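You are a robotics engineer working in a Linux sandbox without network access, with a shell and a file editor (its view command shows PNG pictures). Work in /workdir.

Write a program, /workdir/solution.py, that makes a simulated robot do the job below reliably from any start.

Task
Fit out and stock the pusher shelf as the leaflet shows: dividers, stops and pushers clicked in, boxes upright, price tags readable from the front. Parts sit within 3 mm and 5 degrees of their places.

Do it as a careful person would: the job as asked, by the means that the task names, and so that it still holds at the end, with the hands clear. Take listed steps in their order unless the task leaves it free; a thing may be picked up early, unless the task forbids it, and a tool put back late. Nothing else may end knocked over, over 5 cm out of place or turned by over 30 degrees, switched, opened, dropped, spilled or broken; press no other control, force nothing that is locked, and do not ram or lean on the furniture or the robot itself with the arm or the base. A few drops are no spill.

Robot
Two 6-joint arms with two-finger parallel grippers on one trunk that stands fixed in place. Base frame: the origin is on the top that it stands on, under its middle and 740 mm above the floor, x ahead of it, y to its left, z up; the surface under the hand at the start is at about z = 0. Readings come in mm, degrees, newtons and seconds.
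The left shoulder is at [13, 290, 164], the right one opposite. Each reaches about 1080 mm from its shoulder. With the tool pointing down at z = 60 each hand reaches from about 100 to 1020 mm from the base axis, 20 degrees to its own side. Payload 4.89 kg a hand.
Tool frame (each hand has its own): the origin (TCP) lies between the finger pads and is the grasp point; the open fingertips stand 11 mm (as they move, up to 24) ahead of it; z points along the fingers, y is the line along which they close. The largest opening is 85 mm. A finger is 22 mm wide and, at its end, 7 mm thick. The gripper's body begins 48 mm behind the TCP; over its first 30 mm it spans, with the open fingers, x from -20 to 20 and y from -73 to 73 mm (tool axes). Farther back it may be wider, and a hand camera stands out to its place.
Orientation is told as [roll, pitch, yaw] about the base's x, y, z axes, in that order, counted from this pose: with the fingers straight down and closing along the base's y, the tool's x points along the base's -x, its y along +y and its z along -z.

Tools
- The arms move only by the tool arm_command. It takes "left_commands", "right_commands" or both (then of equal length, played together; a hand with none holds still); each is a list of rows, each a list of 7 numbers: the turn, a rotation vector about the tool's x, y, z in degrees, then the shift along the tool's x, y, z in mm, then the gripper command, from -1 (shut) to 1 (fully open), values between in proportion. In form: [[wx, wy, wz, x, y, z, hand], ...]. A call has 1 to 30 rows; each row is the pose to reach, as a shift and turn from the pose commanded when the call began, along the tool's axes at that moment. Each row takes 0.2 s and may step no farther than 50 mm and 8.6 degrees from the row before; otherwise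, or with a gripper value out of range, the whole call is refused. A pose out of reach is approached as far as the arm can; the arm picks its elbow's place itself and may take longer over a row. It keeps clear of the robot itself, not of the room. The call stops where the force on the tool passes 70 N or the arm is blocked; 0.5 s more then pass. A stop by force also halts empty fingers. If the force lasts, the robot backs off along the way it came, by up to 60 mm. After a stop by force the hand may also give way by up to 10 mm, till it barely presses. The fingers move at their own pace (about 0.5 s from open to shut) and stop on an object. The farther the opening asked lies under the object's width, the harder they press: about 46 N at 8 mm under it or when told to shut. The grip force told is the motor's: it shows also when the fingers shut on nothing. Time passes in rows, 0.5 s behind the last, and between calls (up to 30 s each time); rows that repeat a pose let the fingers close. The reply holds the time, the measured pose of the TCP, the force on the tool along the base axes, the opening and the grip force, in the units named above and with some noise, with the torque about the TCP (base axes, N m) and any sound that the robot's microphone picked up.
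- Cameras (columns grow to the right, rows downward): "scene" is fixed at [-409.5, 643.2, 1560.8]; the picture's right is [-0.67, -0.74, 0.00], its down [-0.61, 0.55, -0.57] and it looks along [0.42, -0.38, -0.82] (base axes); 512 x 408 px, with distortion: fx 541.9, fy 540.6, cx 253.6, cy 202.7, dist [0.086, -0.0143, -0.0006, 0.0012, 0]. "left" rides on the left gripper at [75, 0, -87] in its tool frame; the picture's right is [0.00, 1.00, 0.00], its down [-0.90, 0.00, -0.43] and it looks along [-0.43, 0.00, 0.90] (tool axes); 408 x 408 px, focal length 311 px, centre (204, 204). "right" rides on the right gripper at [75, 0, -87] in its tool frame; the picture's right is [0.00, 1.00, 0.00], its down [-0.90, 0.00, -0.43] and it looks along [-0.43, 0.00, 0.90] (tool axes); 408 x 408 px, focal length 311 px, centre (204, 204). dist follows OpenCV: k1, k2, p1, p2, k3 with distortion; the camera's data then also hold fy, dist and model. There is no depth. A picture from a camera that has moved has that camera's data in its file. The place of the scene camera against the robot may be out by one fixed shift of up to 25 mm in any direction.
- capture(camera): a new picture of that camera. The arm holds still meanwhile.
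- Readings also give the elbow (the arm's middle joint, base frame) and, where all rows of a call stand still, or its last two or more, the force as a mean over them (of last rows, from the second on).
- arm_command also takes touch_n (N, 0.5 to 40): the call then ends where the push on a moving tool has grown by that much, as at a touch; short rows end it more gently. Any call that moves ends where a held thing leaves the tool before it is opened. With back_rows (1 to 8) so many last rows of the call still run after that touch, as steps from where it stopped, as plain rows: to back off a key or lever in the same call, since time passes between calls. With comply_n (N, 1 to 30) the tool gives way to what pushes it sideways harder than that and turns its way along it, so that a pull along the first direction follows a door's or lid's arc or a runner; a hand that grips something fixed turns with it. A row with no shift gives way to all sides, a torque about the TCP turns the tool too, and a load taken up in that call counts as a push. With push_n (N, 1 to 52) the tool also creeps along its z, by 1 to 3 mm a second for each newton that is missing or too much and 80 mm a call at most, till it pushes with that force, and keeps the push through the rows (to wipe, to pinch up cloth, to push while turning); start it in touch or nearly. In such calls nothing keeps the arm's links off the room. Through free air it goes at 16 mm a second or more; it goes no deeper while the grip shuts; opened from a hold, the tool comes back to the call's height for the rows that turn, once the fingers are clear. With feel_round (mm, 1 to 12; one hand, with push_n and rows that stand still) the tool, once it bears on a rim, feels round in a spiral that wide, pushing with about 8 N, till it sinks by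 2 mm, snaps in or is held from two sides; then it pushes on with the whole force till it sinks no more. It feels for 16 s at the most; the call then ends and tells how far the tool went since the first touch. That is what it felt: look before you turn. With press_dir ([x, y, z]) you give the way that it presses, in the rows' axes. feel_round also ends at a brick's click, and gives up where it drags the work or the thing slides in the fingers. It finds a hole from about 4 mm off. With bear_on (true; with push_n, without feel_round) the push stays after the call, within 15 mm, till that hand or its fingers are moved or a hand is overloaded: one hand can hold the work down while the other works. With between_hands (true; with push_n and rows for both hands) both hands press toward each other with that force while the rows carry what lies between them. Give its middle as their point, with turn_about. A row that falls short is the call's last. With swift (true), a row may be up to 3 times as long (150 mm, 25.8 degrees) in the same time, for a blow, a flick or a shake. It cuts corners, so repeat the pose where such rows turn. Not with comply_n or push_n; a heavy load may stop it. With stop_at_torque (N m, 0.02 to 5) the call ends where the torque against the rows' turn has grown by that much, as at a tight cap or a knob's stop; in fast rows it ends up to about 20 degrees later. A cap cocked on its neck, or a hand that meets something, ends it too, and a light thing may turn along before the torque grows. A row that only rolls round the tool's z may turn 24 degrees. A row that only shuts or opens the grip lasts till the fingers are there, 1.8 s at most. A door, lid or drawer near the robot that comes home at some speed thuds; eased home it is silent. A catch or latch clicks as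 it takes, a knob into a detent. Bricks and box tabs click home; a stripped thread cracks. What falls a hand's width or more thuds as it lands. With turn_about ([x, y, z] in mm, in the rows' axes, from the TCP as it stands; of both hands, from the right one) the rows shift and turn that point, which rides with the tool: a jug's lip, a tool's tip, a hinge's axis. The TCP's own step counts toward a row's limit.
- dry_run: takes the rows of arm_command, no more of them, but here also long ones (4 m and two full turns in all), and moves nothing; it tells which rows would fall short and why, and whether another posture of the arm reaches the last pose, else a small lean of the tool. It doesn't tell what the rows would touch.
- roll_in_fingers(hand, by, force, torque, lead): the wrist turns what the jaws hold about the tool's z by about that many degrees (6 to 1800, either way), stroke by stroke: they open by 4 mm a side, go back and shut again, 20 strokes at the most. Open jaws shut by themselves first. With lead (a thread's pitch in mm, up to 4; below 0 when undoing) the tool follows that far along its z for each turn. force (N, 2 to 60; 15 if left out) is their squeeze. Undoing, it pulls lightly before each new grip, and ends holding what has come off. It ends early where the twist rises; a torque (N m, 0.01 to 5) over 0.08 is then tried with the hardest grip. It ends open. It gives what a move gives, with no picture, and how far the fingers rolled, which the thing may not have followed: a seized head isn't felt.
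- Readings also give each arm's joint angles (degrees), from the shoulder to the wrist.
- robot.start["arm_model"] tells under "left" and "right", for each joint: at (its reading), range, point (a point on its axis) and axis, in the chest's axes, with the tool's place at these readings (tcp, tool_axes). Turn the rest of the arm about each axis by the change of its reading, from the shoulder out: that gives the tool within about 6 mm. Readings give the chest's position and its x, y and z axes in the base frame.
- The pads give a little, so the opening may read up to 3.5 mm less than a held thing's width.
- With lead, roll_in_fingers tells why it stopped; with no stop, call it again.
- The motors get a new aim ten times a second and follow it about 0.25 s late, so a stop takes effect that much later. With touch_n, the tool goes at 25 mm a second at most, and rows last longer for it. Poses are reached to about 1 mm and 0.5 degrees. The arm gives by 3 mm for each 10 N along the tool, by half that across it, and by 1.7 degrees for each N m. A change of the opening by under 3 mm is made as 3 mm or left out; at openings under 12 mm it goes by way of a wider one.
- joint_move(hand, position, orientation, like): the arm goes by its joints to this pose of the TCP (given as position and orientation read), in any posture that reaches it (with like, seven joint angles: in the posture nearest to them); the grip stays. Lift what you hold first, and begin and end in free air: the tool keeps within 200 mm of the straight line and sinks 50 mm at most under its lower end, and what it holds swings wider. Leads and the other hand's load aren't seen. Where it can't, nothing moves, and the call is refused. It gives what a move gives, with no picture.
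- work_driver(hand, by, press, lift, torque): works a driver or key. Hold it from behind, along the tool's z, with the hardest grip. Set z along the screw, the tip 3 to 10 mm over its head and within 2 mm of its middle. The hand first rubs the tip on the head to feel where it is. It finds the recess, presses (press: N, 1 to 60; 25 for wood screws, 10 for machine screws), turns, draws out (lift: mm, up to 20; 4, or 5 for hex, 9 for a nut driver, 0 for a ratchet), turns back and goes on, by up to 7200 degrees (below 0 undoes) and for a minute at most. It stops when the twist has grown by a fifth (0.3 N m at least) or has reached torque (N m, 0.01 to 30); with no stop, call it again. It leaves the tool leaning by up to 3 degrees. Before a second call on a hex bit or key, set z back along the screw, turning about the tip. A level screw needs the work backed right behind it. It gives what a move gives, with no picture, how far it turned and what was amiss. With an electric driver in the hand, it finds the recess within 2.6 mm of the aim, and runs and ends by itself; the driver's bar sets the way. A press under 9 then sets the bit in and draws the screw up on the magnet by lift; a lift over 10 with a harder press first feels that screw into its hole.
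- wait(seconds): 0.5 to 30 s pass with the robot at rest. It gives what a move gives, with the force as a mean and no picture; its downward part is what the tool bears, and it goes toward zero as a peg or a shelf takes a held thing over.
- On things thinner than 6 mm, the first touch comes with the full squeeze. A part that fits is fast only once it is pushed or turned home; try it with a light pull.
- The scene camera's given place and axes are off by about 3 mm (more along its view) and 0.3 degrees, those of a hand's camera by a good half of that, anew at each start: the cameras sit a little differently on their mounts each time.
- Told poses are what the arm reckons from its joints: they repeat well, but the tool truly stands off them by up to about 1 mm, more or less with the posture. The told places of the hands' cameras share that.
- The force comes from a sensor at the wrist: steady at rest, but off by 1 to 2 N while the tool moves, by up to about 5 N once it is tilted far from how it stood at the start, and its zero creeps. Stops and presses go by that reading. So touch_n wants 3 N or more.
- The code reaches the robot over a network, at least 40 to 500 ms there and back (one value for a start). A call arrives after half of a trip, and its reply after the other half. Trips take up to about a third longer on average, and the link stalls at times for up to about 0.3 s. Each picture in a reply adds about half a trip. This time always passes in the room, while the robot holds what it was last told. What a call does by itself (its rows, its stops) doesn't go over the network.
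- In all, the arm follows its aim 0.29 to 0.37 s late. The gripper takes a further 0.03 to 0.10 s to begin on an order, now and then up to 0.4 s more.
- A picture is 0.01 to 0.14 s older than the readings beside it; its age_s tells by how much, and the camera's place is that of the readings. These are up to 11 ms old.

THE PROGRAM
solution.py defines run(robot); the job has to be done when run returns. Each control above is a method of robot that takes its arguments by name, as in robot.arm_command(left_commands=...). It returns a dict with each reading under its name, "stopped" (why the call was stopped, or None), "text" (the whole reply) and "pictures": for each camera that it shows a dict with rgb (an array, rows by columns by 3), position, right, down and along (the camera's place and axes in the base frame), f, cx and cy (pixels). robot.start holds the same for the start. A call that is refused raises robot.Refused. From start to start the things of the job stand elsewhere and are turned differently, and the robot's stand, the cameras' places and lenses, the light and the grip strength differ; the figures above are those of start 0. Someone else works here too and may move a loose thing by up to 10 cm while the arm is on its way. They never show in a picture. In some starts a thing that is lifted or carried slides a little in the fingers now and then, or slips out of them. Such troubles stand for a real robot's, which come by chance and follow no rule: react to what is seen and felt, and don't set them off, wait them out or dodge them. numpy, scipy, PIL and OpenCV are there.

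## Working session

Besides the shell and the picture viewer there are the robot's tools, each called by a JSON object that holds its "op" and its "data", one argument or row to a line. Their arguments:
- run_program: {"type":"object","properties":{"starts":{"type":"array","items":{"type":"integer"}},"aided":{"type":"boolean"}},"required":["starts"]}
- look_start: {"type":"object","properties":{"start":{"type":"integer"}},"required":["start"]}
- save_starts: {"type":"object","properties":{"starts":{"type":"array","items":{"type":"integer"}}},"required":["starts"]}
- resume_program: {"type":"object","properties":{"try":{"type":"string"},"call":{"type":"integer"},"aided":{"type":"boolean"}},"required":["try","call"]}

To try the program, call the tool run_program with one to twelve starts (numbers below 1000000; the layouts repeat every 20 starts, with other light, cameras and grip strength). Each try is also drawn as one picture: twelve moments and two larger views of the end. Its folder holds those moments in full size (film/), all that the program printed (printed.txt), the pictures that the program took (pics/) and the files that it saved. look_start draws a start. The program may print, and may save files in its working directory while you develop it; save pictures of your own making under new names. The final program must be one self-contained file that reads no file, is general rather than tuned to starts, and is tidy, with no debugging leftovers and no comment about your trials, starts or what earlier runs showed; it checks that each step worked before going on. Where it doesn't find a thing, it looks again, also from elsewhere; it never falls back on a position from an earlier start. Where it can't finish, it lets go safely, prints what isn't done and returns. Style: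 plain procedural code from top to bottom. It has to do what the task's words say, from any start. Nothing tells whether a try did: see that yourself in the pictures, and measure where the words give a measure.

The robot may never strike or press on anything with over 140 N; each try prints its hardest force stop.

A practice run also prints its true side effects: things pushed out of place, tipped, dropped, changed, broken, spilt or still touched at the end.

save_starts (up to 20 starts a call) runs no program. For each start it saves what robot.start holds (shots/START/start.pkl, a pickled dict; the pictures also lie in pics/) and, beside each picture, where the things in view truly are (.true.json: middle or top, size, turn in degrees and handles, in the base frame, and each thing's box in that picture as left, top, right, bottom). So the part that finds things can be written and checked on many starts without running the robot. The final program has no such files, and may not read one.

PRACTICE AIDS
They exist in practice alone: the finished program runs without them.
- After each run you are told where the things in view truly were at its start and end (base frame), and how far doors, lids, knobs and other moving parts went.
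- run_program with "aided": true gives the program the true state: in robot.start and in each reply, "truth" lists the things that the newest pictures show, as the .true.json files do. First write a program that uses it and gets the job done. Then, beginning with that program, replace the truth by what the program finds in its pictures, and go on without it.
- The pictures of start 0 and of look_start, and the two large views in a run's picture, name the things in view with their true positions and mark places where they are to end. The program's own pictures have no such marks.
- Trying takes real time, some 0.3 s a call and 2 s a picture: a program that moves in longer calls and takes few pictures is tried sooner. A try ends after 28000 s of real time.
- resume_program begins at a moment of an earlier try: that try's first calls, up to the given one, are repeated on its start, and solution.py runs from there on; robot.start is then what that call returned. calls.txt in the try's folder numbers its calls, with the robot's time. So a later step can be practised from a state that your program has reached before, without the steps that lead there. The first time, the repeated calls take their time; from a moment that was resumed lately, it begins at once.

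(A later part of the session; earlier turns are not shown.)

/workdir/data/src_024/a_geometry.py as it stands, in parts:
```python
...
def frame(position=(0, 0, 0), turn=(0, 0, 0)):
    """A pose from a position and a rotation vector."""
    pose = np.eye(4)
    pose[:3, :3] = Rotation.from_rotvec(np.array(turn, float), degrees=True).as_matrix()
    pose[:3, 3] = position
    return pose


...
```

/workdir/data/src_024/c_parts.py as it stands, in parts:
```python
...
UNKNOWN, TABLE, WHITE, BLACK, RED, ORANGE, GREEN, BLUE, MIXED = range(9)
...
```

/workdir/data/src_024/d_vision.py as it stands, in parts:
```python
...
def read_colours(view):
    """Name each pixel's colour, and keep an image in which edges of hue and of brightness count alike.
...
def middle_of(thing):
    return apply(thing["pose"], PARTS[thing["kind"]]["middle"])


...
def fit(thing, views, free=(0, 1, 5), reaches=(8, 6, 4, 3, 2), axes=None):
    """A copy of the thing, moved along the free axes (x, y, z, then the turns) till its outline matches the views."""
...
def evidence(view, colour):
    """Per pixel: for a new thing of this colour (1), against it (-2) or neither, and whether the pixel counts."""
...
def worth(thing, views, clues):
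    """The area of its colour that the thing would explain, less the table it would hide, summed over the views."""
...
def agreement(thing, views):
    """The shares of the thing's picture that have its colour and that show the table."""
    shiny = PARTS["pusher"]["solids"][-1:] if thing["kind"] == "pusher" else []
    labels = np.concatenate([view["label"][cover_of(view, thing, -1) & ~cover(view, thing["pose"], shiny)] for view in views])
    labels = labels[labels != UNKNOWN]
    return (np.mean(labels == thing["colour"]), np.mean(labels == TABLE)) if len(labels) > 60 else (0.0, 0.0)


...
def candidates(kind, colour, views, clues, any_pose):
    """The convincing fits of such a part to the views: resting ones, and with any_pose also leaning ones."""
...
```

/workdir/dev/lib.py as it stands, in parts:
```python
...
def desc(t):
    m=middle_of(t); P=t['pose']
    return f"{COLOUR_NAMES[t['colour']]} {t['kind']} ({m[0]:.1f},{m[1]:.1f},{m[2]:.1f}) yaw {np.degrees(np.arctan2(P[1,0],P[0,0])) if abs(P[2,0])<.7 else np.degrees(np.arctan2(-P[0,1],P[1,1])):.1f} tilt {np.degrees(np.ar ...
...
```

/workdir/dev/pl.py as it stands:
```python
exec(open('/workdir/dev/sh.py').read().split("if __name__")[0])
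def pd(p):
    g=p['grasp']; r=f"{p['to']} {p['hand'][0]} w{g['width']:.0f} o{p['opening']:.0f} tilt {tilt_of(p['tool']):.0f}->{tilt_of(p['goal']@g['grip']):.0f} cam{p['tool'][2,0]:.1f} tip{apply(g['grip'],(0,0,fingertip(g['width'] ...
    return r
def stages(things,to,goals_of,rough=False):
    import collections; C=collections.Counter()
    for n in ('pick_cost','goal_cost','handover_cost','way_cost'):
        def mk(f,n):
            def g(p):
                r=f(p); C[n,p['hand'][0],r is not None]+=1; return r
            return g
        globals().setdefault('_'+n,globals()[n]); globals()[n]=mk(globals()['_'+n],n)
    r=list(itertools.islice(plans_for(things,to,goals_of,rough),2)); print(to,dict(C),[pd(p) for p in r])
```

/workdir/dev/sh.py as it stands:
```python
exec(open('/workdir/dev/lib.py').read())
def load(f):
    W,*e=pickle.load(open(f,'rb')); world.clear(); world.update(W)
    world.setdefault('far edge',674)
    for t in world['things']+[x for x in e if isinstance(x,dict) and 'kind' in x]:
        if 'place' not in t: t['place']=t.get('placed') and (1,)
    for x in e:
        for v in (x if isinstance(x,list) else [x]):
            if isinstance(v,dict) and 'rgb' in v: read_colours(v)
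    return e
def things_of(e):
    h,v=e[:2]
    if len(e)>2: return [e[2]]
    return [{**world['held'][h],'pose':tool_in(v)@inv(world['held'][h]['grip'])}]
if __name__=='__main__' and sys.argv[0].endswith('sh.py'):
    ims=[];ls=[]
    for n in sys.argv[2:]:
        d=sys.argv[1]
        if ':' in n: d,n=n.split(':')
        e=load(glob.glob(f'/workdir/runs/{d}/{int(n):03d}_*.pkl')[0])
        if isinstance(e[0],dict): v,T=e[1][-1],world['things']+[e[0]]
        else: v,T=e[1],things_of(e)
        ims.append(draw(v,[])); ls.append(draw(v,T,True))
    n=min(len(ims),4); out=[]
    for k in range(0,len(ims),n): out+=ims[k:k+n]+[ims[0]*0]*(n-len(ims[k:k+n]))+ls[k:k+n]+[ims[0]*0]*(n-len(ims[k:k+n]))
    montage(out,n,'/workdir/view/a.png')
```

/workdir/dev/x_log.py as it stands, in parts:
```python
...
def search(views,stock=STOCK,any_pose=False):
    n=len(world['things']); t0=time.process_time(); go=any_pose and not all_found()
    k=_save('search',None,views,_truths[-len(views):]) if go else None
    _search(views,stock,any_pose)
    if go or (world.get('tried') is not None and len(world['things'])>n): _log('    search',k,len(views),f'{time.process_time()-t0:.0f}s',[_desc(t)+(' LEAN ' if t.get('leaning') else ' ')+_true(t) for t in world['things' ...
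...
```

```bash
cd /workdir; sed -n 330,470p src/d_vision.py; cat dev/ss.py
```

```text
        start = misses(np.zeros(len(free)))
        slopes = np.column_stack([misses(step * 0.1) - start for step in np.eye(len(free))]) / 0.1
        change = np.zeros(len(free))
        for scale in (reach, reach / 2, reach / 4, reach / 4):
            weighted = slopes.T / (1 + ((start + slopes @ change) / scale) ** 2)
            change = -np.linalg.solve(weighted @ slopes + 0.05 * np.eye(len(free)), weighted @ start)
        thing["pose"] = moved(change)
        thing["matched"] = int(np.sum(abs(start + slopes @ change) < 1.2))
        thing["support"] = thing["matched"] / max(sum(match[-1] for match in matches), 12)
    return thing


def explained(view, things):
    mask = np.zeros(view["label"].shape, bool)
    for thing in things:
        mask |= cover_of(view, thing, 2)
    return mask


def evidence(view, colour):
    """Per pixel: for a new thing of this colour (1), against it (-2) or neither, and whether the pixel counts."""
    label, things = view["label"], world["things"]
    own = (label == colour) & ~explained(view, [thing for thing in things if thing["colour"] == colour or not thing["place"]])
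    if colour in (WHITE, BLACK):
        bare = [block((x - a, x + a), (y - b, y + b), (-POCKET_DEPTH, 0)) for x, y, a, b in POCKETS] + SHELF[1:] * (colour == WHITE)
        own &= ~cover(view, world["shelf"], bare, 1)
    counts = (own | (label != UNKNOWN) & ~explained(view, things)) & ~cover(view, world["leaflet"], LEAFLET, 6)
    return counts * (own - 2.0 * (label == TABLE)), counts


def worth(thing, views, clues):
    """The area of its colour that the thing would explain, less the table it would hide, summed over the views."""
    total = 0.0
    for view, (clue, _) in zip(views, clues):
        scale = norm(middle_of(thing) - view["told"][:3, 3]) / view["focal"]
        total += clue[cover_of(view, thing)].sum() * scale ** 2
    return total


def agreement(thing, views):
    """The shares of the thing's picture that have its colour and that show the table."""
    shiny = PARTS["pusher"]["solids"][-1:] if thing["kind"] == "pusher" else []
    labels = np.concatenate([view["label"][cover_of(view, thing, -1) & ~cover(view, thing["pose"], shiny)] for view in views])
    labels = labels[labels != UNKNOWN]
    return (np.mean(labels == thing["colour"]), np.mean(labels == TABLE)) if len(labels) > 60 else (0.0, 0.0)


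def convincing(thing, views):
    """Whether the fit holds. Glare can look like the table, so more of that passes where the whole outline matches."""
    own, table = agreement(thing, views)
    sharp = thing["matched"] >= 40 and thing["support"] > 0.85 and own > 0.3
    return thing["matched"] >= 15 and thing["support"] > 0.6 and own > 0.15 and table < (0.45 if sharp else 0.15)


def colour_volume(views, clues):
    """For each level over the table's grid, how much the views agree that the colour may be there."""
    volume = np.array([sum(flatten(view, clue, z) for view, (clue, _) in zip(views, clues))
                       / (0.5 + sum(flatten(view, counts, z) for view, (_, counts) in zip(views, clues))) for z in LEVELS])
    return np.array([(cv2.dilate(level, None) * 2 + level) / 3 for level in volume], np.float32)


def resting_poses(kind, volume):
    """The resting poses in which such a part best fills the volume, the best first."""
    likely = cv2.dilate(np.uint8(volume[1:7].max(0) > 0.3), np.ones((5, 5), np.uint8)) & world.get("table", 1)
    cells = np.argwhere(likely)
    spots = cells * GRID_STEP + GRID_CORNER
    on_shelf = (abs(apply(inv(world["shelf"]), np.pad(spots, ((0, 0), (0, 1))))[:, :2]) < (114, 126)).all(1)
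    shape, found = PARTS[kind], []
    for rest, (base, chosen) in itertools.product(shape["rests"], ((0, ~on_shelf), (SHELF_TOP, on_shelf))):
        if not chosen.any():
            continue
        rest = frame((0, 0, base) - apply(rest, shape["middle"]) * (1, 1, 0)) @ rest
        turns = [frame(turn=(0, 0, yaw)) @ rest for yaw in range(0, 360, 4 if kind == "divider" else 10)]
        scores = np.array([sweep(volume, cells[chosen], apply(turn, shape["probes"])) for turn in turns])
        for _ in range(12):
            turn, cell = np.unravel_index(scores.argmax(), scores.shape)
            if scores[turn, cell] < 0.12:
                break
            found.append((scores[turn, cell], frame((*spots[chosen][cell], 0)) @ turns[turn]))
            apart = np.abs((np.arange(len(turns)) - turn) * 360 / len(turns))
            alike = np.minimum(apart, 360 - apart) < 35 if kind == "pusher" else np.minimum(apart % 180, -apart % 180) < 35
            if kind in ("divider", "stop") and rest[2, 2] < 0.9:
                alike = np.minimum(apart, 360 - apart) < 35
            scores[np.ix_(alike, norm(spots[chosen] - spots[chosen][cell], axis=1) < (30 if kind == "divider" else 18))] = -1
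    return [pose for _, pose in sorted(found, key=lambda entry: -entry[0])]


def leaning_poses(kind, volume):
    """Poses of any attitude in which such a part best fills the volume, by climbing from random ones."""
    shape, random = PARTS[kind], np.random.default_rng(0)
    probes, corner, step = shape["probes"] - shape["middle"], (*GRID_CORNER, 0), (GRID_STEP, GRID_STEP, LEVELS[1])
    volume = volume.transpose(1, 2, 0)
    cells = np.argwhere((volume > max(0.25, 0.6 * volume.max())) & (world["table"][..., None] > 0))
    if not len(cells):
        return []

    def scores(middles, turns):
        points = middles[:, None] + probes @ turns.as_matrix().transpose(0, 2, 1)
        return map_coordinates(volume, ((points - corner) / step).T, order=1, cval=-0.3).mean(0)

    middles, turns = random.choice(cells, 30000) * step + corner, Rotation.random(30000, random_state=0)
    found = []
    for seed in np.argsort(-scores(middles, turns))[:60]:
        middle, turn = middles[seed], turns[int(seed)]
        for spread in (6, 5, 4, 3, 2, 2, 1):
            steps = np.vstack([np.zeros(6), random.normal(0, spread, (80, 6))])
            near = middle + steps[:, :3], Rotation.from_rotvec(steps[:, 3:] / 25) * turn
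            values = scores(*near)
            middle, turn = near[0][values.argmax()], near[1][int(values.argmax())]
        found.append((values.max(), frame(middle, turn.as_rotvec(degrees=True))))
    poses = []
    for _, pose in sorted(found, key=lambda entry: -entry[0]):
        if all(max(np.divide(gap(pose, other), (10, 15))) > 1 for other in poses):
            poses.append(pose)
    flips = [pose @ frame(turn=180 * axis) for pose in poses[:3] for axis in np.eye(3) if len(shape["alike"]) < 4]
    return [pose @ frame(-shape["middle"]) for pose in poses[:14] + flips]


def missing(kind, colour):
    count = next(count for *sort, count in STOCK if sort == [kind, colour])
    return count - sum((thing["kind"], thing["colour"]) == (kind, colour) for thing in world["things"] + list(world["held"].values()))


def candidates(kind, colour, views, clues, any_pose):
    """The convincing fits of such a part to the views: resting ones, and with any_pose also leaning ones."""
    volume = colour_volume(views, clues)
    new = {"kind": kind, "colour": colour, "place": None}
    fitted = [fit({**new, "pose": pose}, views) for pose in resting_poses(kind, volume)[:10 + 8 * missing(kind, colour)]]
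    if any_pose:
        poses = [thing["pose"] for thing in sorted(fitted, key=lambda thing: -thing["matched"])[:4]] + leaning_poses(kind, volume)
        leaning = [fit({**new, "pose": pose, "leaning": True}, views, range(6), (10, 8, 6, 5, 4, 3, 2)) for pose in poses]
        fitted += [thing for thing in leaning if points_of(thing)[:, 2].min() > -3]
    clicked = [thing for thing in world["things"] if thing["place"] and thing["kind"] not in PRINT_SIZE]
    return [thing for thing in fitted if convincing(thing, views) and not any(overlap(thing, other) for other in clicked)]


def search(views, stock=STOCK, any_pose=False):
    """Add to the known things those missing ones that the views show."""
    for kind, colour, _ in stock:
        wanted = None
        while 0 < missing(kind, colour) != wanted:
# ss.py RUN N view indices : show search views with labels and known things
exec(open('/workdir/dev/sh.py').read().split("if __name__")[0])
_,V,TR=load(glob.glob(f'/workdir/runs/{sys.argv[1]}/{int(sys.argv[2]):03d}_*.pkl')[0]); print(len(V))
V=[V[int(k)] for k in sys.argv[3:]] or V[:4]
montage([draw(v,[]) for v in V]+[draw(v,world['things'],True) for v in V],len(V),'/workdir/view/a.png')
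```

```bash
cd /workdir; export OMP_NUM_THREADS=1 OPENBLAS_NUM_THREADS=1; sed -n 470,560p src/d_vision.py; ls runs/025_start47/pics | sed -n 1,400p | grep png | tr '\n' ' ' | cut -c1-2500; python3 dev/ss.py 025_start47 3
```

```text
        while 0 < missing(kind, colour) != wanted:
            wanted = missing(kind, colour)
            clues = [evidence(view, colour) for view in views]
            fitted = [(thing, worth(thing, views, clues)) for thing in candidates(kind, colour, views, clues, any_pose)]
            fitted.sort(key=lambda entry: -entry[1] * entry[0]["support"] ** 2 * (0.85 if entry[0].get("leaning") else 1))
            for thing, value in fitted:
                if missing(kind, colour) and worth(thing, views, clues) > max(0.6 * value, 100):
                    world["things"].append(thing)
                    clues = [evidence(view, colour) for view in views]


def face_points(thing, xs, ys, z):
    return apply(thing["pose"], np.dstack([*np.meshgrid(xs, ys, indexing="ij"), np.full((len(xs), len(ys)), z)]))


def in_plain_view(view, thing, points):
    """Whether these points of the thing lie in the picture, behind neither the robot nor another thing."""
    camera, points = camera_of(view)[:3, 3], points[::4, ::4].reshape(-1, 3)
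    rays = points[:, None] + unit(camera - points)[:, None] * np.arange(4, 160, 2.5)[:, None]
    near = [other for other in world["things"] if other is not thing and norm(middle_of(other) - middle_of(thing)) < 180]
    return ((sample(view["label"], project(view, points)) != UNKNOWN).all()
            and all(depth_in(PARTS[other["kind"]]["solids"], apply(inv(other["pose"]), rays)).max() < 0 for other in near))


def face_reading(thing, turn, view):
    """How much a view speaks for a tag's label or a box's stripe lying as it would after this turn."""
    tag, turned = thing["kind"] == "tag", {**thing, "pose": thing["pose"] @ turn}
    xs, ys = np.arange(-9.5, 9.6, 0.5) * (1 if tag else 0.15), np.arange(-20.0, 20.1, 0.5)
    score = 0.0
    for z, sign in ((2 * PARTS[thing["kind"]]["middle"][2], 1), (0, -1)):
        points = face_points(turned, xs, ys, z)
        sight = camera_of(view)[:3, 3] - points.mean((0, 1))
        facing = sign * unit(sight) @ turned["pose"][:3, 2]
        if facing < 0.2 or not in_plain_view(view, thing, points):
            continue
        weight, pixels = facing * (200 / norm(sight)) ** 2, project(view, points)
        pale = np.mean(sample(view["label"], pixels) != thing["colour"])
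        score += weight * sign * (2 * pale - 1)
        if tag and sign > 0 and pale > 0.6:
            light = sample(view["shades"][..., 0], pixels, True)
            ink = np.clip(1 - light / np.percentile(light, 90), 0, 1) ** 2 + 1e-6
            name_line, price = (np.average(xs, weights=ink[:, columns].sum(1)) for columns in (abs(ys) > 13, abs(ys) < 11))
            score += weight * np.clip((name_line - price) / 6, -1, 1)
    return score


def orient(thing, views):
    """Of the poses in which a tag or a box has the same outline, choose the one that its print shows."""
    shape = PARTS[thing["kind"]]
    if len(shape["alike"]) > len(shape["twins"]):
        scores = [sum(face_reading(thing, turn, view) for view in views) + 0.05 * (k == 0) for k, turn in enumerate(shape["alike"])]
        thing["pose"] = thing["pose"] @ shape["alike"][np.argmax(scores)]


def print_offset(thing, view):
    """By how much (x, y, turn) the stripe on a box or the label on a tag lies off the thing's pose; None if it isn't there."""
    xs, ys = np.arange(-22, 22.1, 0.25), np.arange(-36, 36.1, 0.25)
    pixels = project(view, face_points(thing, xs, ys, 2 * PARTS[thing["kind"]]["middle"][2]))
    pale = sample(np.float32(view["label"] != thing["colour"]), pixels, True) > 0.5
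    if thing["kind"] == "box":
        white = sample(np.float32(view["rgb"].min(2)), pixels, True)
        beside = np.maximum(np.roll(white, 22, 0), np.roll(white, -22, 0))
        pale = white - beside > 4 + 0.35 * np.maximum(np.percentile(white[:, 100:-100], 93) - beside, 0)
    count, patches, stats, _ = cv2.connectedComponentsWithStats(np.uint8(pale), connectivity=4)
    for patch in range(1, count):
        rows, columns = np.nonzero(patches == patch)
        points = np.column_stack([xs[rows], ys[columns]])
        if len(points) > 1000 and (abs(points).max(0) < (xs[-1], ys[-1])).all():
            spreads, axes = np.linalg.eigh(np.cov(points.T))
            if (abs(np.sqrt(12 * spreads) - PRINT_SIZE[thing["kind"]]) < 4.5).all() and abs(points[:, 0].mean()) < 12:
                return *points.mean(0), np.degrees(np.arctan(-axes[0, 1] / axes[1, 1]))
    return None


def seen_by_print(thing, views):
    """A copy of an upright tag or box, moved to where the print on its top shows; None if most views that face it show none."""
    top = face_points(thing, np.linspace(-11, 11, 9), np.linspace(-25, 25, 21), 2 * PARTS[thing["kind"]]["middle"][2])
    offsets = [print_offset(thing, view) for view in views
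               if unit(camera_of(view)[:3, 3] - top[4, 10])[2] > 0.7 and in_plain_view(view, thing, top)]
    read = [offset for offset in offsets if offset is not None]
    if 2 * len(read) < len(offsets):
        return None
    x, y, turn = np.mean(read or [(0, 0, 0)], axis=0)
    seen = {**thing, "pose": thing["pose"] @ frame((x, y, 0), (0, 0, turn))}
    orient(seen, views)
    return seen
000_left.png 000_right.png 000_scene.png 006_left.png 009_right.png 016_left.png 019_left.png 022_left.png 026_left.png 029_left.png 035_right.png 039_right.png 042_right.png 045_right.png 049_right.png 053_right.png 057_right.png 060_right.png 067_right.png 075_left.png 078_left.png 082_left.png 089_left.png 094_left.png 098_left.png 100_left.png 120_left.png 122_left.png 147_left.png 149_left.png 171_left.png 173_left.png 186_left.png 187_right.png 211_right.png 213_right.png 232_right.png 234_right.png 254_right.png 259_left.png 261_left.png 277_left.png 281_left.png 283_left.png 299_left.png 304_left.png 307_left.png 310_left.png 313_left.png 315_left.png 335_left.png 337_left.png 349_left.png 352_left.png 355_left.png 360_left.png 363_left.png 366_left.png 369_left.png 372_left.png 375_left.png 387_left.png 388_right.png 408_left.png 412_left.png 414_left.png 427_left.png 428_right.png 447_left.png 449_left.png 461_left.png 462_right.png 480_left.png 482_left.png 494_left.png 495_right.png 509_left.png 512_left.png 515_left.png 519_left.png 524_left.png 528_left.png 531_left.png 534_left.png 538_left.png 541_left.png 544_left.png 547_left.png 550_left.png 553_left.png 559_left.png 562_left.png 565_left.png 568_left.png 574_right.png 577_right.png 580_right.png 583_right.png 586_right.png 589_right.png 592_right.png 595_right.png 601_right.png 604_right.png 607_right.png 610_right.png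 613_right.png 617_right.png 619_right.png 631_left.png 632_right.png 653_left.png 656_left.png 659_left.png 662_left.png 665_left.png 668_left.png 673_right.png 676_right.png 679_right.png 682_right.png 685_right.png 688_right.png 693_left.png 697_left.png 702_right.png 705_right.png 710_left.png 721_right.png 726_left.png 729_left.png 734_right.png 738_right.png 743_left.png 746_left.png 751_right.png 754_right.png 759_left.png 762_left.png 765_left.png 768_left.png 771_left.png 774_left.png 779_right.png 782_right.png 785_right.png 789_right.png 792_right.png 795_right.png 800_left.png 803_left.png 808_right.png 811_right.png 816_left.png 827_right.png 832_left.png 836_left.png 841_right.png 844_right.png 849_left.png 852_left.png 857_right.png 860_right.png 
4
```

View /workdir/view/a.png

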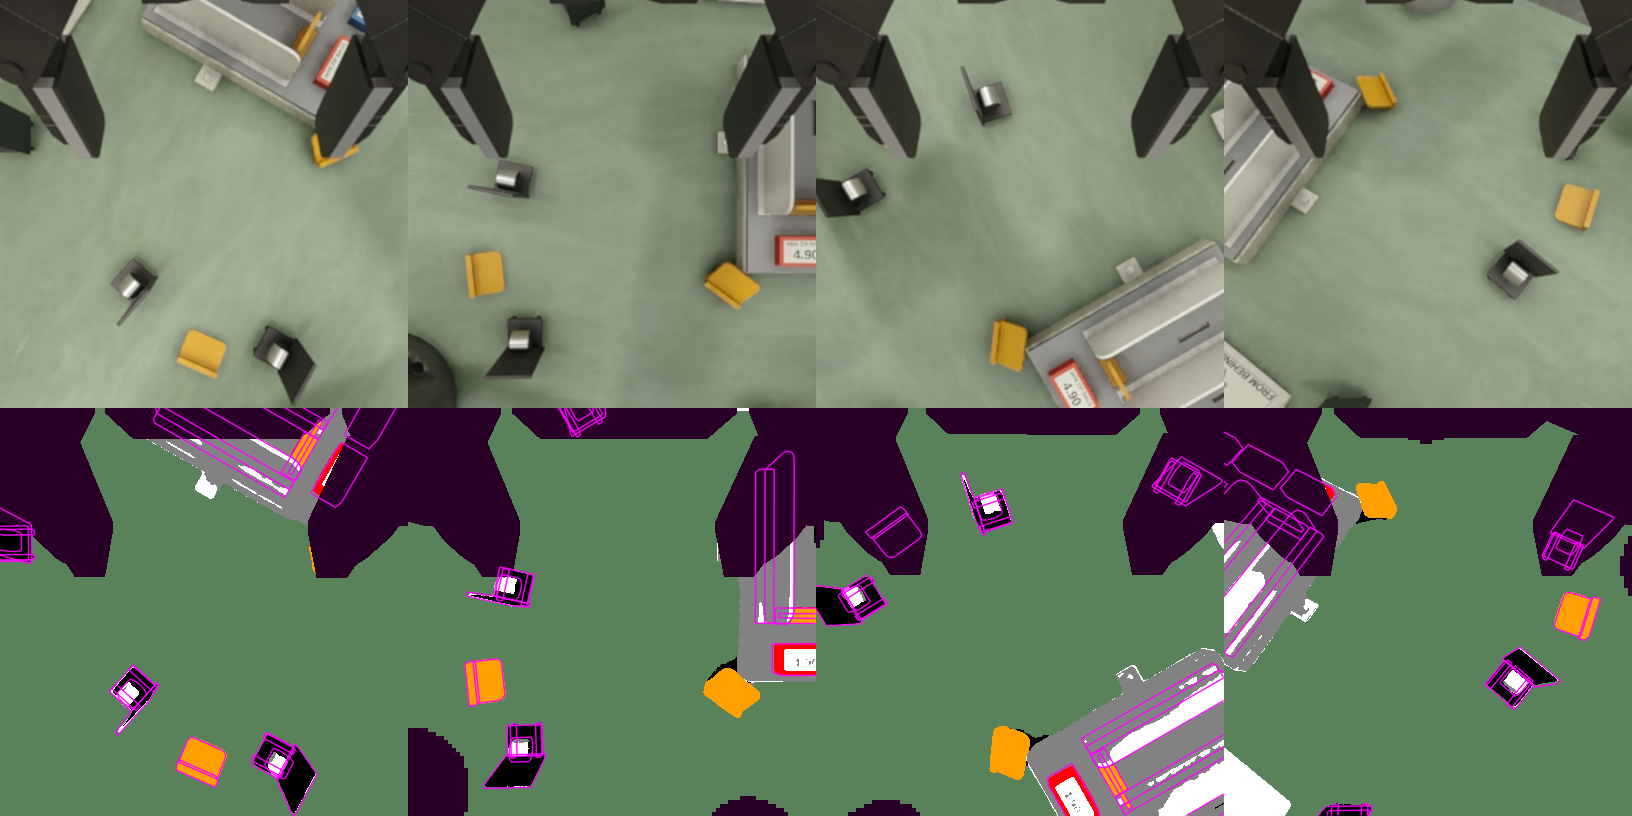

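```bash
cd /workdir; export OMP_NUM_THREADS=1 OPENBLAS_NUM_THREADS=1; grep -h "track" runs/025_start47/log.txt | grep stop | cut -c1-120; echo; cat runs/025_start*/log.txt runs/024_start*/log.txt | grep "track True" | python3 -c "
import sys,re,collections,numpy as np
D=collections.defaultdict(list)
for l in sys.stdin:
    m=re.search(r'track True \w+ (\w+) .*tilt (\d+) n(\w+) s([\d.]+)',l)
    if m and m[3]!='None': D[m[1],int(m[2])>20].append(float(m[4]))
for k,v in sorted(D.items()): print(k,len(v),np.percentile(v,[0,5,10,25,50]).round(2))
"
cat > dev/t33.py <<'E'
exec(open('/workdir/dev/pl.py').read())
t,V=load('/workdir/runs/025_start47/005_track.pkl')
base=V[-1]
def pic(n):
    j=json.load(open(f'/workdir/runs/025_start47/pics/{n}_left.json')); rgb=cv2.imread(f'/workdir/runs/025_start47/pics/{n}_left.png')[...,::-1].copy()
    told=frame(j['position']); told[:3,:3]=Rotation.from_matrix(np.column_stack([j['right'],j['down'],j['along']])).as_matrix()
    v={**base,'told':told,'rgb':rgb}; read_colours(v); return v
print(open('/workdir/runs/025_start47/pics/412_left.json').read()[:400])
def both(t,V):
    m=middle_of(t)
    for a in (0,180):
        f=fit({**t,'pose':frame(m)@frame(turn=(0,0,a))@frame(-m)@t['pose']},V,reaches=(8,5,3,2)); print('  ',desc(f),np.round(agreement(f,V),2))
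both(t,[pic(412)]); both(t,[pic(412),pic(414)])
_,V,_=load('/workdir/runs/025_start47/003_search.pkl')
clues=[evidence(v,ORANGE) for v in V]
for c in sorted(candidates('stop',ORANGE,V,clues,True),key=lambda c:-c['matched'])[:8]: print(desc(c),c.get('leaning'),round(worth(c,V,clues)))
E
python3 dev/t33.py
```

```text
[460s c273]     track True orange stop (292.4,389.7,18.0) yaw -87.4 tilt 0 n57 s1.00
[461s c275]     track True orange stop (292.4,389.3,18.0) yaw -87.8 tilt 0 n107 s0.94
[518s c293]     track True orange stop (498.8,284.8,5.6) yaw -118.9 tilt 101 n63 s0.95
[520s c295]     track True orange stop (498.9,284.8,5.6) yaw -118.9 tilt 101 n112 s0.90
[570s c329]     track True orange stop (192.2,40.1,8.2) yaw 142.6 tilt 103 n105 s0.66
[572s c331]     track True orange stop (192.2,40.1,8.2) yaw 142.6 tilt 103 n105 s0.66
[647s c362]     track False orange stop (433.4,344.7,5.6) yaw -149.2 tilt 101 n45 s0.68 5
[669s c366]     track True orange stop (433.9,345.0,5.6) yaw -149.6 tilt 101 n45 s0.73
[671s c368]     track True orange stop (433.9,345.0,5.6) yaw -149.6 tilt 101 n45 s0.73
[736s c399]     track True orange stop (432.1,339.9,5.6) yaw -0.1 tilt 101 n45 s0.68
[738s c401]     track True orange stop (432.1,339.9,5.6) yaw -0.1 tilt 101 n45 s0.68
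[796s c430]     track True orange stop (428.9,340.2,5.6) yaw 0.1 tilt 101 n55 s0.90
[798s c432]     track True orange stop (428.9,340.2,5.6) yaw 0.1 tilt 101 n55 s0.90
[1000s c563]     track True orange stop (202.3,310.2,5.6) yaw -83.5 tilt 101 n60 s0.95
[1002s c565]     track True orange stop (202.0,310.2,5.6) yaw -83.7 tilt 101 n119 s0.97

('box', False) 192 [0.74 0.86 0.88 0.91 0.95]
('box', True) 16 [0.66 0.74 0.76 0.86 0.94]
('divider', False) 126 [0.85 0.93 0.96 0.98 0.99]
('divider', True) 40 [0.62 0.65 0.67 0.82 0.9 ]
('pusher', False) 104 [0.68 0.84 0.88 0.96 0.99]
('pusher', True) 44 [0.63 0.8  0.82 0.87 0.92]
('stop', False) 87 [0.86 0.91 0.92 0.94 0.95]
('stop', True) 38 [0.66 0.68 0.71 0.9  0.95]
('tag', False) 133 [0.77 0.85 0.89 0.95 0.99]
('tag', True) 8 [0.83 0.86 0.89 0.94 0.98]
{"position": [380.9, 312.1, 270.9], "right": [-0.5138, 0.8579, 0.0011], "down": [0.7944, 0.4753, 0.3782], "along": [0.324, 0.1951, -0.9257], "f": 311.2, "cx": 204.0, "cy": 204.0, "age_s": 0.023}
   orange stop (433.9,345.0,5.6) yaw -149.6 tilt 101 n45 s0.73 [0.99 0.01]
   orange stop (435.9,346.2,5.6) yaw 30.9 tilt 101 n65 s1.00 [1. 0.]
   orange stop (434.2,345.3,5.6) yaw -149.8 tilt 101 n68 s0.55 [0.94 0.06]
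   orange stop (435.6,346.2,5.6) yaw 30.8 tilt 101 n118 s0.92 [1. 0.]
orange stop (192.8,41.1,9.8) yaw -36.8 tilt 107 n106 s0.62 True 6062
orange stop (192.2,40.1,8.2) yaw 142.6 tilt 103 n105 s0.66 True 6090
orange stop (193.0,42.5,12.0) yaw 144.2 tilt 115 n105 s0.60 True 5898
```

```bash
cd /workdir; for s in 43 44 46 48 49 51 55 57 58; do echo "== $s"; grep -v "track True\|sits True\|heard snap\|it sank and bears" runs/025_start$s/log.txt | awk '/ take .*>/{last=$0} /left the tool|thud|False|find_lost|search|put_on_table None|NO PLAN|stopped/{ if ($0 ~ /has_slid False/) next; if(last!=""){print last; last=""} print }' | cut -c1-200; done
```

```text
== 43
== 44
[341s c201]   take right>shelf green tag (144.4,-248.1,8.0) yaw -32.8 tilt 0 n326 s0.97 w30 open42 tilt 15->15 tip[ 0.  -0.3 10. ] way1 cost 2.6
[343s c204]     search None 1 0s ['green tag (124.5,-176.7,8.0) yaw 148.1 tilt 0 n39 s1.00 ']
[343s c204]     track False green tag (144.9,-247.2,8.0) yaw -33.0 tilt 0 n64 s1.00 2
[347s c206]   take -> False 85.3 0.1
[347s c206]   take -> False 85.3 0.1
[348s c208]   take right>shelf green tag (124.5,-176.7,8.0) yaw 148.1 tilt 0 n39 s1.00 w30 open42 tilt 8->8 tip[ 0.   0.1 10. ] way1 cost 1.9
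[348s c209]     track False green tag (125.0,-176.3,8.0) yaw -32.1 tilt 0 n62 s0.97 3
[348s c209]   take -> False 85.3 0.0
[348s c209]   take -> False 85.3 0.0
[834s c491]   take -> True 18.0 53.7
[834s c494]   put_on_table None
== 46
[249s c138]   take left>shelf white divider (109.0,207.6,27.0) yaw -127.1 tilt 0 n408 s0.81 w3 open15 tilt 15->15 tip[-5.2  0.  24.7] way1 cost 1.2
      heard thud
      stopped: stopped in row 5 (left hand): the held thing left the tool; the commanded pose is now the measured one
[262s c148]     find_lost [('divider', 2)]
[276s c161]     search 2 3 2s ['white divider (85.8,231.0,5.2) yaw 56.5 tilt 98 n437 s0.98 ']
[276s c161]   take -> False 85.2 0.1
[276s c161]   take -> False 85.2 0.1
[288s c165]   take right>hand white divider (85.8,231.0,5.2) yaw 56.5 tilt 98 n437 s0.98 w7 open19 tilt 8->45 tip[-55.   -3.5   3.5] way1 cost 7.2
      stopped: stopped in row 1 (right hand): the held thing left the tool; the commanded pose is now the measured one
[300s c175]     find_lost [('divider', 2)]
[322s c191]     search 3 5 3s ['white divider (84.1,229.7,5.2) yaw 54.2 tilt 98 n707 s0.98 ']
[322s c191]   take -> False 85.2 0.1
[322s c191]   take -> False 85.2 0.1
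[634s c375]   take right>shelf green box (409.1,-137.9,45.0) yaw -176.7 tilt 0 n326 s0.95 w30 open42 tilt 0->0 tip[ 0.  -0.  55.5] way1 cost 0.7
[638s c379]     find_lost [('box', 6)]
[655s c392]     search 5 5 2s ['green box (409.0,-137.0,45.0) yaw 3.1 tilt 0 n361 s0.91 ']
[655s c392]     track False green box (409.1,-136.6,45.0) yaw -176.9 tilt 0 n117 s0.99 6
[658s c393]   take -> False 84.8 0.1
[658s c393]   take -> False 84.8 0.1
== 48
[368s c230]   take -> True 52.0 39.0
[396s c237]     click False [-0.1  0.5  3.6] [1.2 1.2 0.5] [-9.8, 11.5, 11.6]
[902s c542]   take -> True 17.9 37.1
[932s c559]     sits False green box 3 [-0.3 -3.   0. ] [ 0.   0.  -0.6]  4
== 49
[295s c150]   take left>table black pusher (204.5,360.0,33.0) yaw -87.0 tilt 0 n248 s0.93 w4 open16 tilt 38->38 tip[-16.2  -4.3  49.4] way1 cost 5.6
[299s c154]     find_lost [('pusher', 3)]
[320s c167]     search 2 5 2s ['black pusher (204.0,360.1,33.0) yaw -87.1 tilt 0 n249 s0.83 ']
[320s c167]     track False black pusher (204.5,360.0,33.0) yaw -87.0 tilt 0 n248 s0.93 3
[324s c168]   take -> False 85.3 0.1
[324s c168]   take -> False 85.3 0.1
[448s c239]   take -> True 29.9 43.6
[477s c246]     click False [-1.8  0.6 -0.2] [ 0.1  0.7 -0.1] [1.9, -3.7, 14.8]
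[526s c274]   take left>shelf orange stop (466.4,501.1,18.0) yaw 106.1 tilt 0 n62 s0.98 w4 open16 tilt 0->0 tip[ 0. -0. 10.] way1 cost 1.1
      stopped: stopped in row 5 (left hand): the held thing left the tool; the commanded pose is now the measured one
[539s c284]     find_lost [('stop', 5)]
[553s c296]     search 4 4 2s ['orange stop (467.5,473.9,5.6) yaw -85.6 tilt 101 n249 s0.96 ']
[553s c296]   take -> False 85.0 0.1
[553s c296]   take -> False 85.0 0.1
[690s c361]   take -> True 46.1 44.7
[711s c371]   hand_over False
[711s c371]   put_on_table None
== 51
[377s c192]   take -> True 52.0 40.8
[389s c198]     click False [-0.2  0.2 -0.2] [-0.2  0.  -0.1] [-4.7, -6.3, 11.0]
[626s c322]   take right>shelf red box (322.1,-250.7,45.0) yaw 167.1 tilt 0 n414 s0.93 w30 open42 tilt 0->0 tip[ 0.  -0.  55.5] way1 cost 0.7
      stopped: stopped in row 5 (right hand): the held thing left the tool; the commanded pose is now the measured one
[641s c332]     find_lost [('box', 4)]
[677s c350]     search 2 5 2s ['red box (275.2,-239.7,15.0) yaw -179.1 tilt 90 n568 s0.96 ']
[677s c350]   take -> False 85.2 0.1
[677s c350]   take -> False 85.2 0.1
[1031s c536]   take left>table black pusher (223.8,435.4,18.0) yaw 152.3 tilt 90 n408 s0.98 w18 open30 tilt 30->60 tip[-6.1  0.  23.5] way1 cost 4.9
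[1033s c539]     search None 1 0s ['black pusher (203.9,350.3,20.4) yaw -118.4 tilt 90 n23 s0.88 ']
[1033s c539]     track False black pusher (224.5,435.1,18.0) yaw 152.4 tilt 90 n73 s1.00 3
[1037s c541]   take -> False 85.2 0.0
[1037s c541]   take -> False 85.2 0.0
[1055s c554]   take -> False 16.0 0.0
[1055s c554]   take -> False 16.0 0.0
[1064s c557]   take left>table black pusher (203.9,350.3,20.4) yaw -118.4 tilt 90 n23 s0.88 w4 open16 tilt 30->60 tip[-16.2  13.   47.5] way1 cost 5.2
[1066s c559]     find_lost [('pusher', 3)]
[1080s c571]     search 4 5 2s ['black pusher (201.9,349.4,18.0) yaw 151.4 tilt 90 n388 s0.98 ']
[1080s c571]     track False black pusher (203.9,350.3,20.4) yaw -118.4 tilt 90 n23 s0.88 5
[1080s c571]   take -> False 84.8 0.1
[1080s c571]   take -> False 84.8 0.1
== 55
[128s c79]   take left>shelf white divider (168.5,172.4,27.0) yaw 70.3 tilt 0 n618 s0.80 w3 open15 tilt 0->0 tip[ 0.  0. 34.] way1 cost 1.0
      stopped: stopped in row 4 (left hand): the held thing left the tool; the commanded pose is now the measured one
[139s c89]     find_lost [('divider', 2)]
[159s c103]     search 2 4 2s ['white divider (167.6,172.3,27.0) yaw 70.0 tilt 0 n538 s0.98 ']
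[159s c103]   take -> False 85.2 0.0
[159s c103]   take -> False 85.2 0.0
[264s c171]   take -> True 5.6 57.8
[288s c182]   hand_over False
[288s c182]   put_on_table None
[313s c200]   take -> True 5.6 57.9
[331s c210]   hand_over False
[331s c210]   put_on_table None
[426s c266]   take -> True 52.0 51.2
[441s c273]     click False [ 0.1 -0.6  3.2] [-0.   0.3  0.1] [-1.2, 0.6, 9.8]
[509s c327]   take -> False 85.2 0.0
[509s c327]   take -> False 85.2 0.0
[564s c372]   take -> True 30.0 54.3
[585s c380]     click False [-0.4 -1.2  0.5] [ 0.   0.1 -0.1] [-0.1, -1.1, 11.5]
[642s c417]   take -> True 4.0 56.3
      heard thud
      stopped: stopped in row 20 (left hand): the held thing left the tool; the commanded pose is now the measured one
[648s c420]     find_lost [('stop', 5)]
[681s c439]     search 6 5 2s ['orange stop (305.3,192.4,18.0) yaw 0.3 tilt 0 n311 s0.99 ']
[1122s c693]   take -> True 18.0 55.9
[1150s c710]     sits False red box 3 [-0.8 -3.5  0. ] [0.  0.  1.3]  8
== 57
[281s c170]   take -> False 85.1 0.1
[281s c170]   take -> False 85.1 0.1
[394s c269]   take -> True 51.8 32.1
[407s c275]     click False [-0.9  0.3 -0.3] [-0.1  0.1 -0.1] [-6.0, -1.7, 12.3]
[416s c281]   take right>shelf blue tag (110.7,-199.7,8.0) yaw 15.9 tilt 0 n298 s0.97 w30 open42 tilt 15->15 tip[ 0.  -0.3 10. ] way1 cost 2.6
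[418s c284]     search None 1 0s ['blue tag (167.9,-205.9,8.0) yaw 15.0 tilt 0 n60 s1.00 ']
[418s c284]     track False blue tag (110.5,-198.8,8.0) yaw 15.9 tilt 0 n61 s0.95 2
[422s c286]   take -> False 84.8 0.1
[422s c286]   take -> False 84.8 0.1
[441s c298]   take -> True 30.1 31.3
[451s c304]     click False [-0.2  0.7  0.1] [-0.1  0.1  0.1] [-4.0, -3.1, 14.6]
[742s c477]   take right>shelf green box (384.5,-246.4,45.0) yaw 172.2 tilt 0 n45 s0.92 w56 open68 tilt 0->0 tip[ 0.   0.  55.5] way1 cost 1.5
[744s c479]     find_lost [('box', 6)]
[781s c498]     search 3 6 1s ['green box (384.3,-247.5,45.0) yaw 172.5 tilt 0 n487 s0.92 ']
[781s c498]     track False green box (384.5,-246.4,45.0) yaw 172.2 tilt 0 n45 s0.92 4
[781s c498]   take -> False 85.1 0.1
[781s c498]   take -> False 85.1 0.1
== 58
[281s c166]   take -> True 29.9 39.8
[294s c172]     click False [-0.1 -0.4 -0.3] [-0.1 -0.   0.2] [-3.5, -3.3, 14.1]
[314s c187]   take -> True 29.9 37.5
[324s c193]     click False [-0.3 -0.4 -0.3] [-0.   0.2  0.1] [-6.3, -3.4, 11.3]
[812s c454]   take -> True 17.9 41.2
      heard thud
      stopped: stopped in row 4 (left hand): the held thing left the tool; the commanded pose is now the measured one
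[814s c457]     find_lost [('pusher', 3)]
[845s c475]     search 4 5 3s ['black pusher (609.2,222.1,20.4) yaw 38.1 tilt 90 n340 s0.90 ']
[951s c528]   take left>shelf black pusher (340.0,300.0,33.0) yaw 0.0 tilt 0 nNone s0.00 w18 open30 tilt 8->8 tip[ 1.9  0.  21. ] way1 cost 2.3
[954s c532]     find_lost [('pusher', 3)]
[985s c550]     search 5 6 3s ['black pusher (324.6,378.0,33.0) yaw -11.7 tilt 0 n582 s0.96 ']
[985s c550]     track False black pusher (340.9,300.6,33.0) yaw 0.1 tilt 0 n99 s1.00 6
[990s c551]   take -> False 85.3 0.1
[990s c551]   take -> False 85.3 0.1
[1049s c583]   take -> True 36.9 43.4
[1060s c590]     find_lost [('pusher', 3)]
[1093s c608]     search 7 5 2s ['black pusher (341.0,300.5,20.4) yaw 38.1 tilt 90 n445 s0.86 ']
```

```bash
cd /workdir; export OMP_NUM_THREADS=1 OPENBLAS_NUM_THREADS=1; echo 49; sed -n '/c35[0-9]\]/,/c39[0-9]\]/p' runs/025_start49/log.txt | cut -c1-170 | head -24; echo 55;  awk '/c16[0-9]\]/{f=1} f{print} /c24[0-9]\]/{exit}' runs/025_start55/log.txt | cut -c1-170; sed -n 172,182p runs/025_start55/moves.txt | cut -c1-250;  sed -n 318,327p runs/025_start55/moves.txt | cut -c1-300; grep -B3 "c327\]" runs/025_start55/log.txt | cut -c1-170; echo 57; sed -n 163,170p runs/025_start57/moves.txt | cut -c1-300;  grep -B3 "c170\]" runs/025_start57/log.txt | cut -c1-170; ls runs/025_start55/*slid* runs/025_start49/*slid*
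```

```text
49
[672s c350] FILL stop orange (-46, -72.0, -6.0) real 1157
[678s c352]   take right>hand orange stop (225.9,538.3,5.6) yaw 121.9 tilt 101 n165 s0.96 w46 open58 tilt 26->64 tip[ 0.8  0.  10.6] way1 cost 6.0
[678s c353]     track True orange stop (225.9,539.0,5.6) yaw 121.8 tilt 101 n58 s0.91
[681s c355]     track True orange stop (225.8,538.8,5.6) yaw 121.5 tilt 101 n122 s0.94
[690s c361]   take -> True 46.1 44.7
[706s c369]     has_slid True [3.6 0.  2.5] [-0.   2.5 -0. ] 29 0.83 True 6 
[711s c371]   hand_over False
[711s c371]   put_on_table None
[728s c378]     lower -1.9 [-2.3, 1.7, 0.4]
[753s c383]   take right>hand orange stop (360.0,-400.0,5.6) yaw 90.0 tilt 101 nNone s0.00 w46 open58 tilt 4->52 tip[ 4.3  0.  11.2] way1 cost 2.7
[753s c384]     track True orange stop (360.8,-401.2,5.6) yaw 90.0 tilt 101 n65 s1.00
[755s c386]     track True orange stop (360.9,-401.1,5.6) yaw 90.1 tilt 101 n122 s0.97
[765s c392]   take -> True 46.1 45.3
55
[248s c160] FILL divider white (26, 108.0, -6.0) real 450
[253s c162]   take left>hand white divider (391.6,223.7,5.2) yaw -109.2 tilt 98 n497 s0.84 w7 open19 tilt 8->45 tip[-55.   -3.5   3.5] way1 cost 4.7
[253s c163]     track True white divider (391.9,223.2,5.2) yaw -109.3 tilt 98 n145 s0.96
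[255s c165]     track True white divider (391.5,223.2,5.2) yaw -109.2 tilt 98 n287 s0.96
[264s c171]   take -> True 5.6 57.8
[281s c179]     has_slid True [-1.2  5.4  0. ] [ 0.  -0.   3.8] 70 0.96 True 3 
[288s c182]   hand_over False
[288s c182]   put_on_table None
[297s c187]     lower -1.0 [-0.4, -0.2, -0.6]
[303s c191]   take left>hand white divider (310.0,210.0,5.2) yaw 60.0 tilt 98 nNone s0.00 w7 open19 tilt 8->45 tip[-55.   -3.5   3.5] way1 cost 4.7
[303s c192]     track True white divider (309.8,211.0,5.2) yaw 59.5 tilt 98 n138 s0.91
[305s c194]     track True white divider (309.8,211.0,5.2) yaw 59.5 tilt 98 n271 s0.90
[313s c200]   take -> True 5.6 57.9
[324s c207]     has_slid True [-1.   5.9  0. ] [0.  0.  4.4] 68 0.96 True 4 
[331s c210]   hand_over False
[331s c210]   put_on_table None
[340s c215]     lower -0.5 [-0.1, -0.4, 1.7]
[352s c220]   take left>hand white divider (310.0,210.0,5.2) yaw 60.0 tilt 98 nNone s0.00 w7 open19 tilt 8->45 tip[-55.   -3.5   3.5] way1 cost 4.7
[352s c221]     track True white divider (309.9,211.5,5.2) yaw 59.6 tilt 98 n109 s0.97
[354s c223]     track True white divider (310.3,211.4,5.2) yaw 59.6 tilt 98 n201 s0.94
[363s c229]   take -> True 5.6 57.5
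[374s c236]     has_slid False [-0.8  0.8  0. ] [-0.   0.  -0.4] 70 0.74 True 5 
[389s c244]   hand_over True
172 dry_run every row is in reach
173 269.2 left 21 [27.54, -15.62, -138.68, -29.15, -13.56, 5.91, -1.0] {} -> [367.8, 258.8, 186.5] [-12.4, 20.7, 31.4] F [0.3, -1.1, -1.2] T [0.08, 0.08, -0.06] o 5.6 57.8 None 
174 274.0 left 21 [3.52, 33.02, -139.16, 28.36, -4.02, 15.91, -1.0] {} -> [344.3, 235.7, 182.8] [45.0, 0.2, -179.9] F [1.1, -2.2, -2.3] T [0.04, 0.11, -0.13] o 6.0 57.2 None 
175 dry_run every row is in reach
176 279.3 right 21 [11.55, -45.84, -111.69, -370.8, 71.66, 334.0, 1.0] {} -> [259.6, 69.1, 311.3] [-38.1, -11.1, 165.8] F [-1.5, -1.2, 0.8] T [0.01, -0.15, -0.1] o 85.2 0.1 None 
177 280.7 right 3 [5.38, -1.06, -18.07, 27.25, -13.61, 65.09, 1.0] {} -> [289.5, 114.3, 264.6] [-45.0, 0.3, -179.8] F [-2.0, -0.7, 0.1] T [0.0, -0.19, -0.14] o 85.2 0.1 None 
178 capture 
179 capture 
180 dry_run every row is in reach
181 286.2 right 21 [-23.97, 40.44, 114.01, -210.97, -16.66, -457.08, 1.0] {} -> [77.8, -197.3, 598.2] [2.8, -5.1, 61.0] F [0.4, -0.1, -0.4] T [0.03, 0.03, 0.02] o 85.2 0.0 None 
182 287.7 right 3 [3.49, 4.66, 15.98, 49.33, 7.05, -52.2, 1.0] {} -> [48.6, -242.1, 646.0] [0.0, -0.1, 44.8] F [-0.1, -0.1, -0.1] T [0.02, -0.03, 0.01] o 85.2 0.0 None 
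318 495.1 right 1 [-0.0, -0.0, 0.0, 0.0, 0.0, 0.0, 1.0] {} -> [233.8, -40.9, 187.5] [0.0, 15.2, 89.6] F [0.1, 0.1, -0.2] T [0.0, 0.0, 0.01] o 85.2 0.0 None 
319 capture 
320 dry_run every row is in reach
321 500.0 right 15 [-5.96, -14.44, 44.56, 315.46, 185.23, -389.61, 1.0] {} -> [47.9, -242.9, 645.4] [0.1, -0.2, 44.8] F [0.2, 0.0, -0.4] T [0.0, 0.02, -0.01] o 85.2 0.0 None 
322 dry_run every row is in reach
323 504.9 left 20 [0.12, 0.0, 50.95, -452.82, -326.13, 459.2, 1.0] {} -> [138.8, -306.0, 184.0] [0.0, 0.3, -95.9] F [-0.1, 0.2, -0.2] T [-0.05, -0.01, 0.0] o 85.2 0.1 None 
324 capture 
325 506.6 left 4 [0.0, -0.3, -0.02, -2.65, -0.31, 113.06, 1.0] {} -> [137.9, -308.3, 79.7] [0.0, 0.1, -95.9] F [-0.2, -0.5, -0.2] T [0.07, -0.04, 0.0] o 85.2 0.1 None 
326 508.1 left 4 [0.0, -0.1, -0.02, 0.51, 0.35, -107.47, 1.0] {} -> [138.5, -307.2, 187.5] [-0.2, -0.4, -95.9] F [-0.1, -0.6, -1.2] T [0.06, 0.0, -0.02] o 85.2 0.0 None 
327 509.1 left 1 [0.0, -0.0, 0.0, 0.0, 0.0, 0.0, 1.0] {} -> [138.4, -307.2, 187.8] [-0.2, -0.3, -95.9] F [-0.3, -0.6, -1.1] T [0.07, -0.02, -0.01] o 85.2 0.0 None 
[495s c319] FILL tag green (-91, -72.0, -6.0) real 885
[505s c323]   take left>shelf green tag (138.5,-307.4,8.0) yaw -5.9 tilt 0 n198 s0.95 w30 open42 tilt 0->0 tip[ 0.  -0.   8.5] way1 cost 5.4
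[505s c324]     track True green tag (138.2,-307.5,8.0) yaw -6.0 tilt 0 n64 s1.00
[509s c327]   take -> False 85.2 0.0
57
163 dry_run left hand would fall short: row 11, 12, 13, 14, 15, 16, 17, 18, 19 (row 11: the arm would meet the robot's body; short by 10.0 mm and 3.0 degrees; no clear posture reaches the last pose from here; it 
164 dry_run every row is in reach
165 271.7 left 21 [-1.38, -9.75, -127.52, -38.38, 217.8, -0.39, 1.0] {} -> [312.2, -158.2, 186.9] [-7.0, -4.3, -51.7] F [0.2, -0.2, 0.0] T [0.03, 0.03, -0.01] o 85.1 0.0 None 
166 275.2 left 14 [5.77, 6.21, -111.35, -128.87, -142.04, 26.13, 1.0] {} -> [278.8, -349.0, 187.4] [0.2, 14.6, 59.1] F [-0.7, 0.3, 0.1] T [-0.03, -0.09, 0.02] o 85.1 0.0 None 
167 capture 
168 277.6 left 6 [0.12, 0.2, -0.08, 75.9, 15.71, 138.73, 1.0] {} -> [209.5, -434.3, 81.7] [-0.2, 15.1, 59.4] F [-0.7, 0.3, 0.7] T [-0.02, -0.09, 0.03] o 85.1 0.1 None 
169 279.6 left 6 [-0.24, -0.1, 0.13, -77.33, -16.59, -130.88, 1.0] {} -> [278.8, -349.6, 188.1] [0.3, 15.0, 59.2] F [-1.2, -0.5, 0.1] T [0.06, -0.16, 0.02] o 85.1 0.2 None 
170 280.7 left 1 [-0.0, -0.0, 0.0, -0.0, -0.0, 0.0, 1.0] {} -> [278.8, -349.5, 188.0] [0.3, 15.0, 59.2] F [-1.2, -0.5, 0.3] T [0.06, -0.16, 0.03] o 85.1 0.1 None 
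[262s c154] FILL tag red (-91, 72.0, -6.0) real 406
[275s c166]   take left>shelf red tag (206.7,-439.1,8.0) yaw -30.7 tilt 0 n249 s0.97 w30 open42 tilt 15->15 tip[ 0.  -0.3 10. ] way2 cost 8.9
[275s c167]     track True red tag (206.5,-439.3,8.0) yaw -30.5 tilt 0 n60 s0.94
[281s c170]   take -> False 85.1 0.1
runs/025_start49/005_slid.pkl
runs/025_start49/006_slid.pkl
runs/025_start49/007_slid.pkl
runs/025_start55/003_slid.pkl
runs/025_start55/004_slid.pkl
runs/025_start55/005_slid.pkl
runs/025_start55/007_slid.pkl
```

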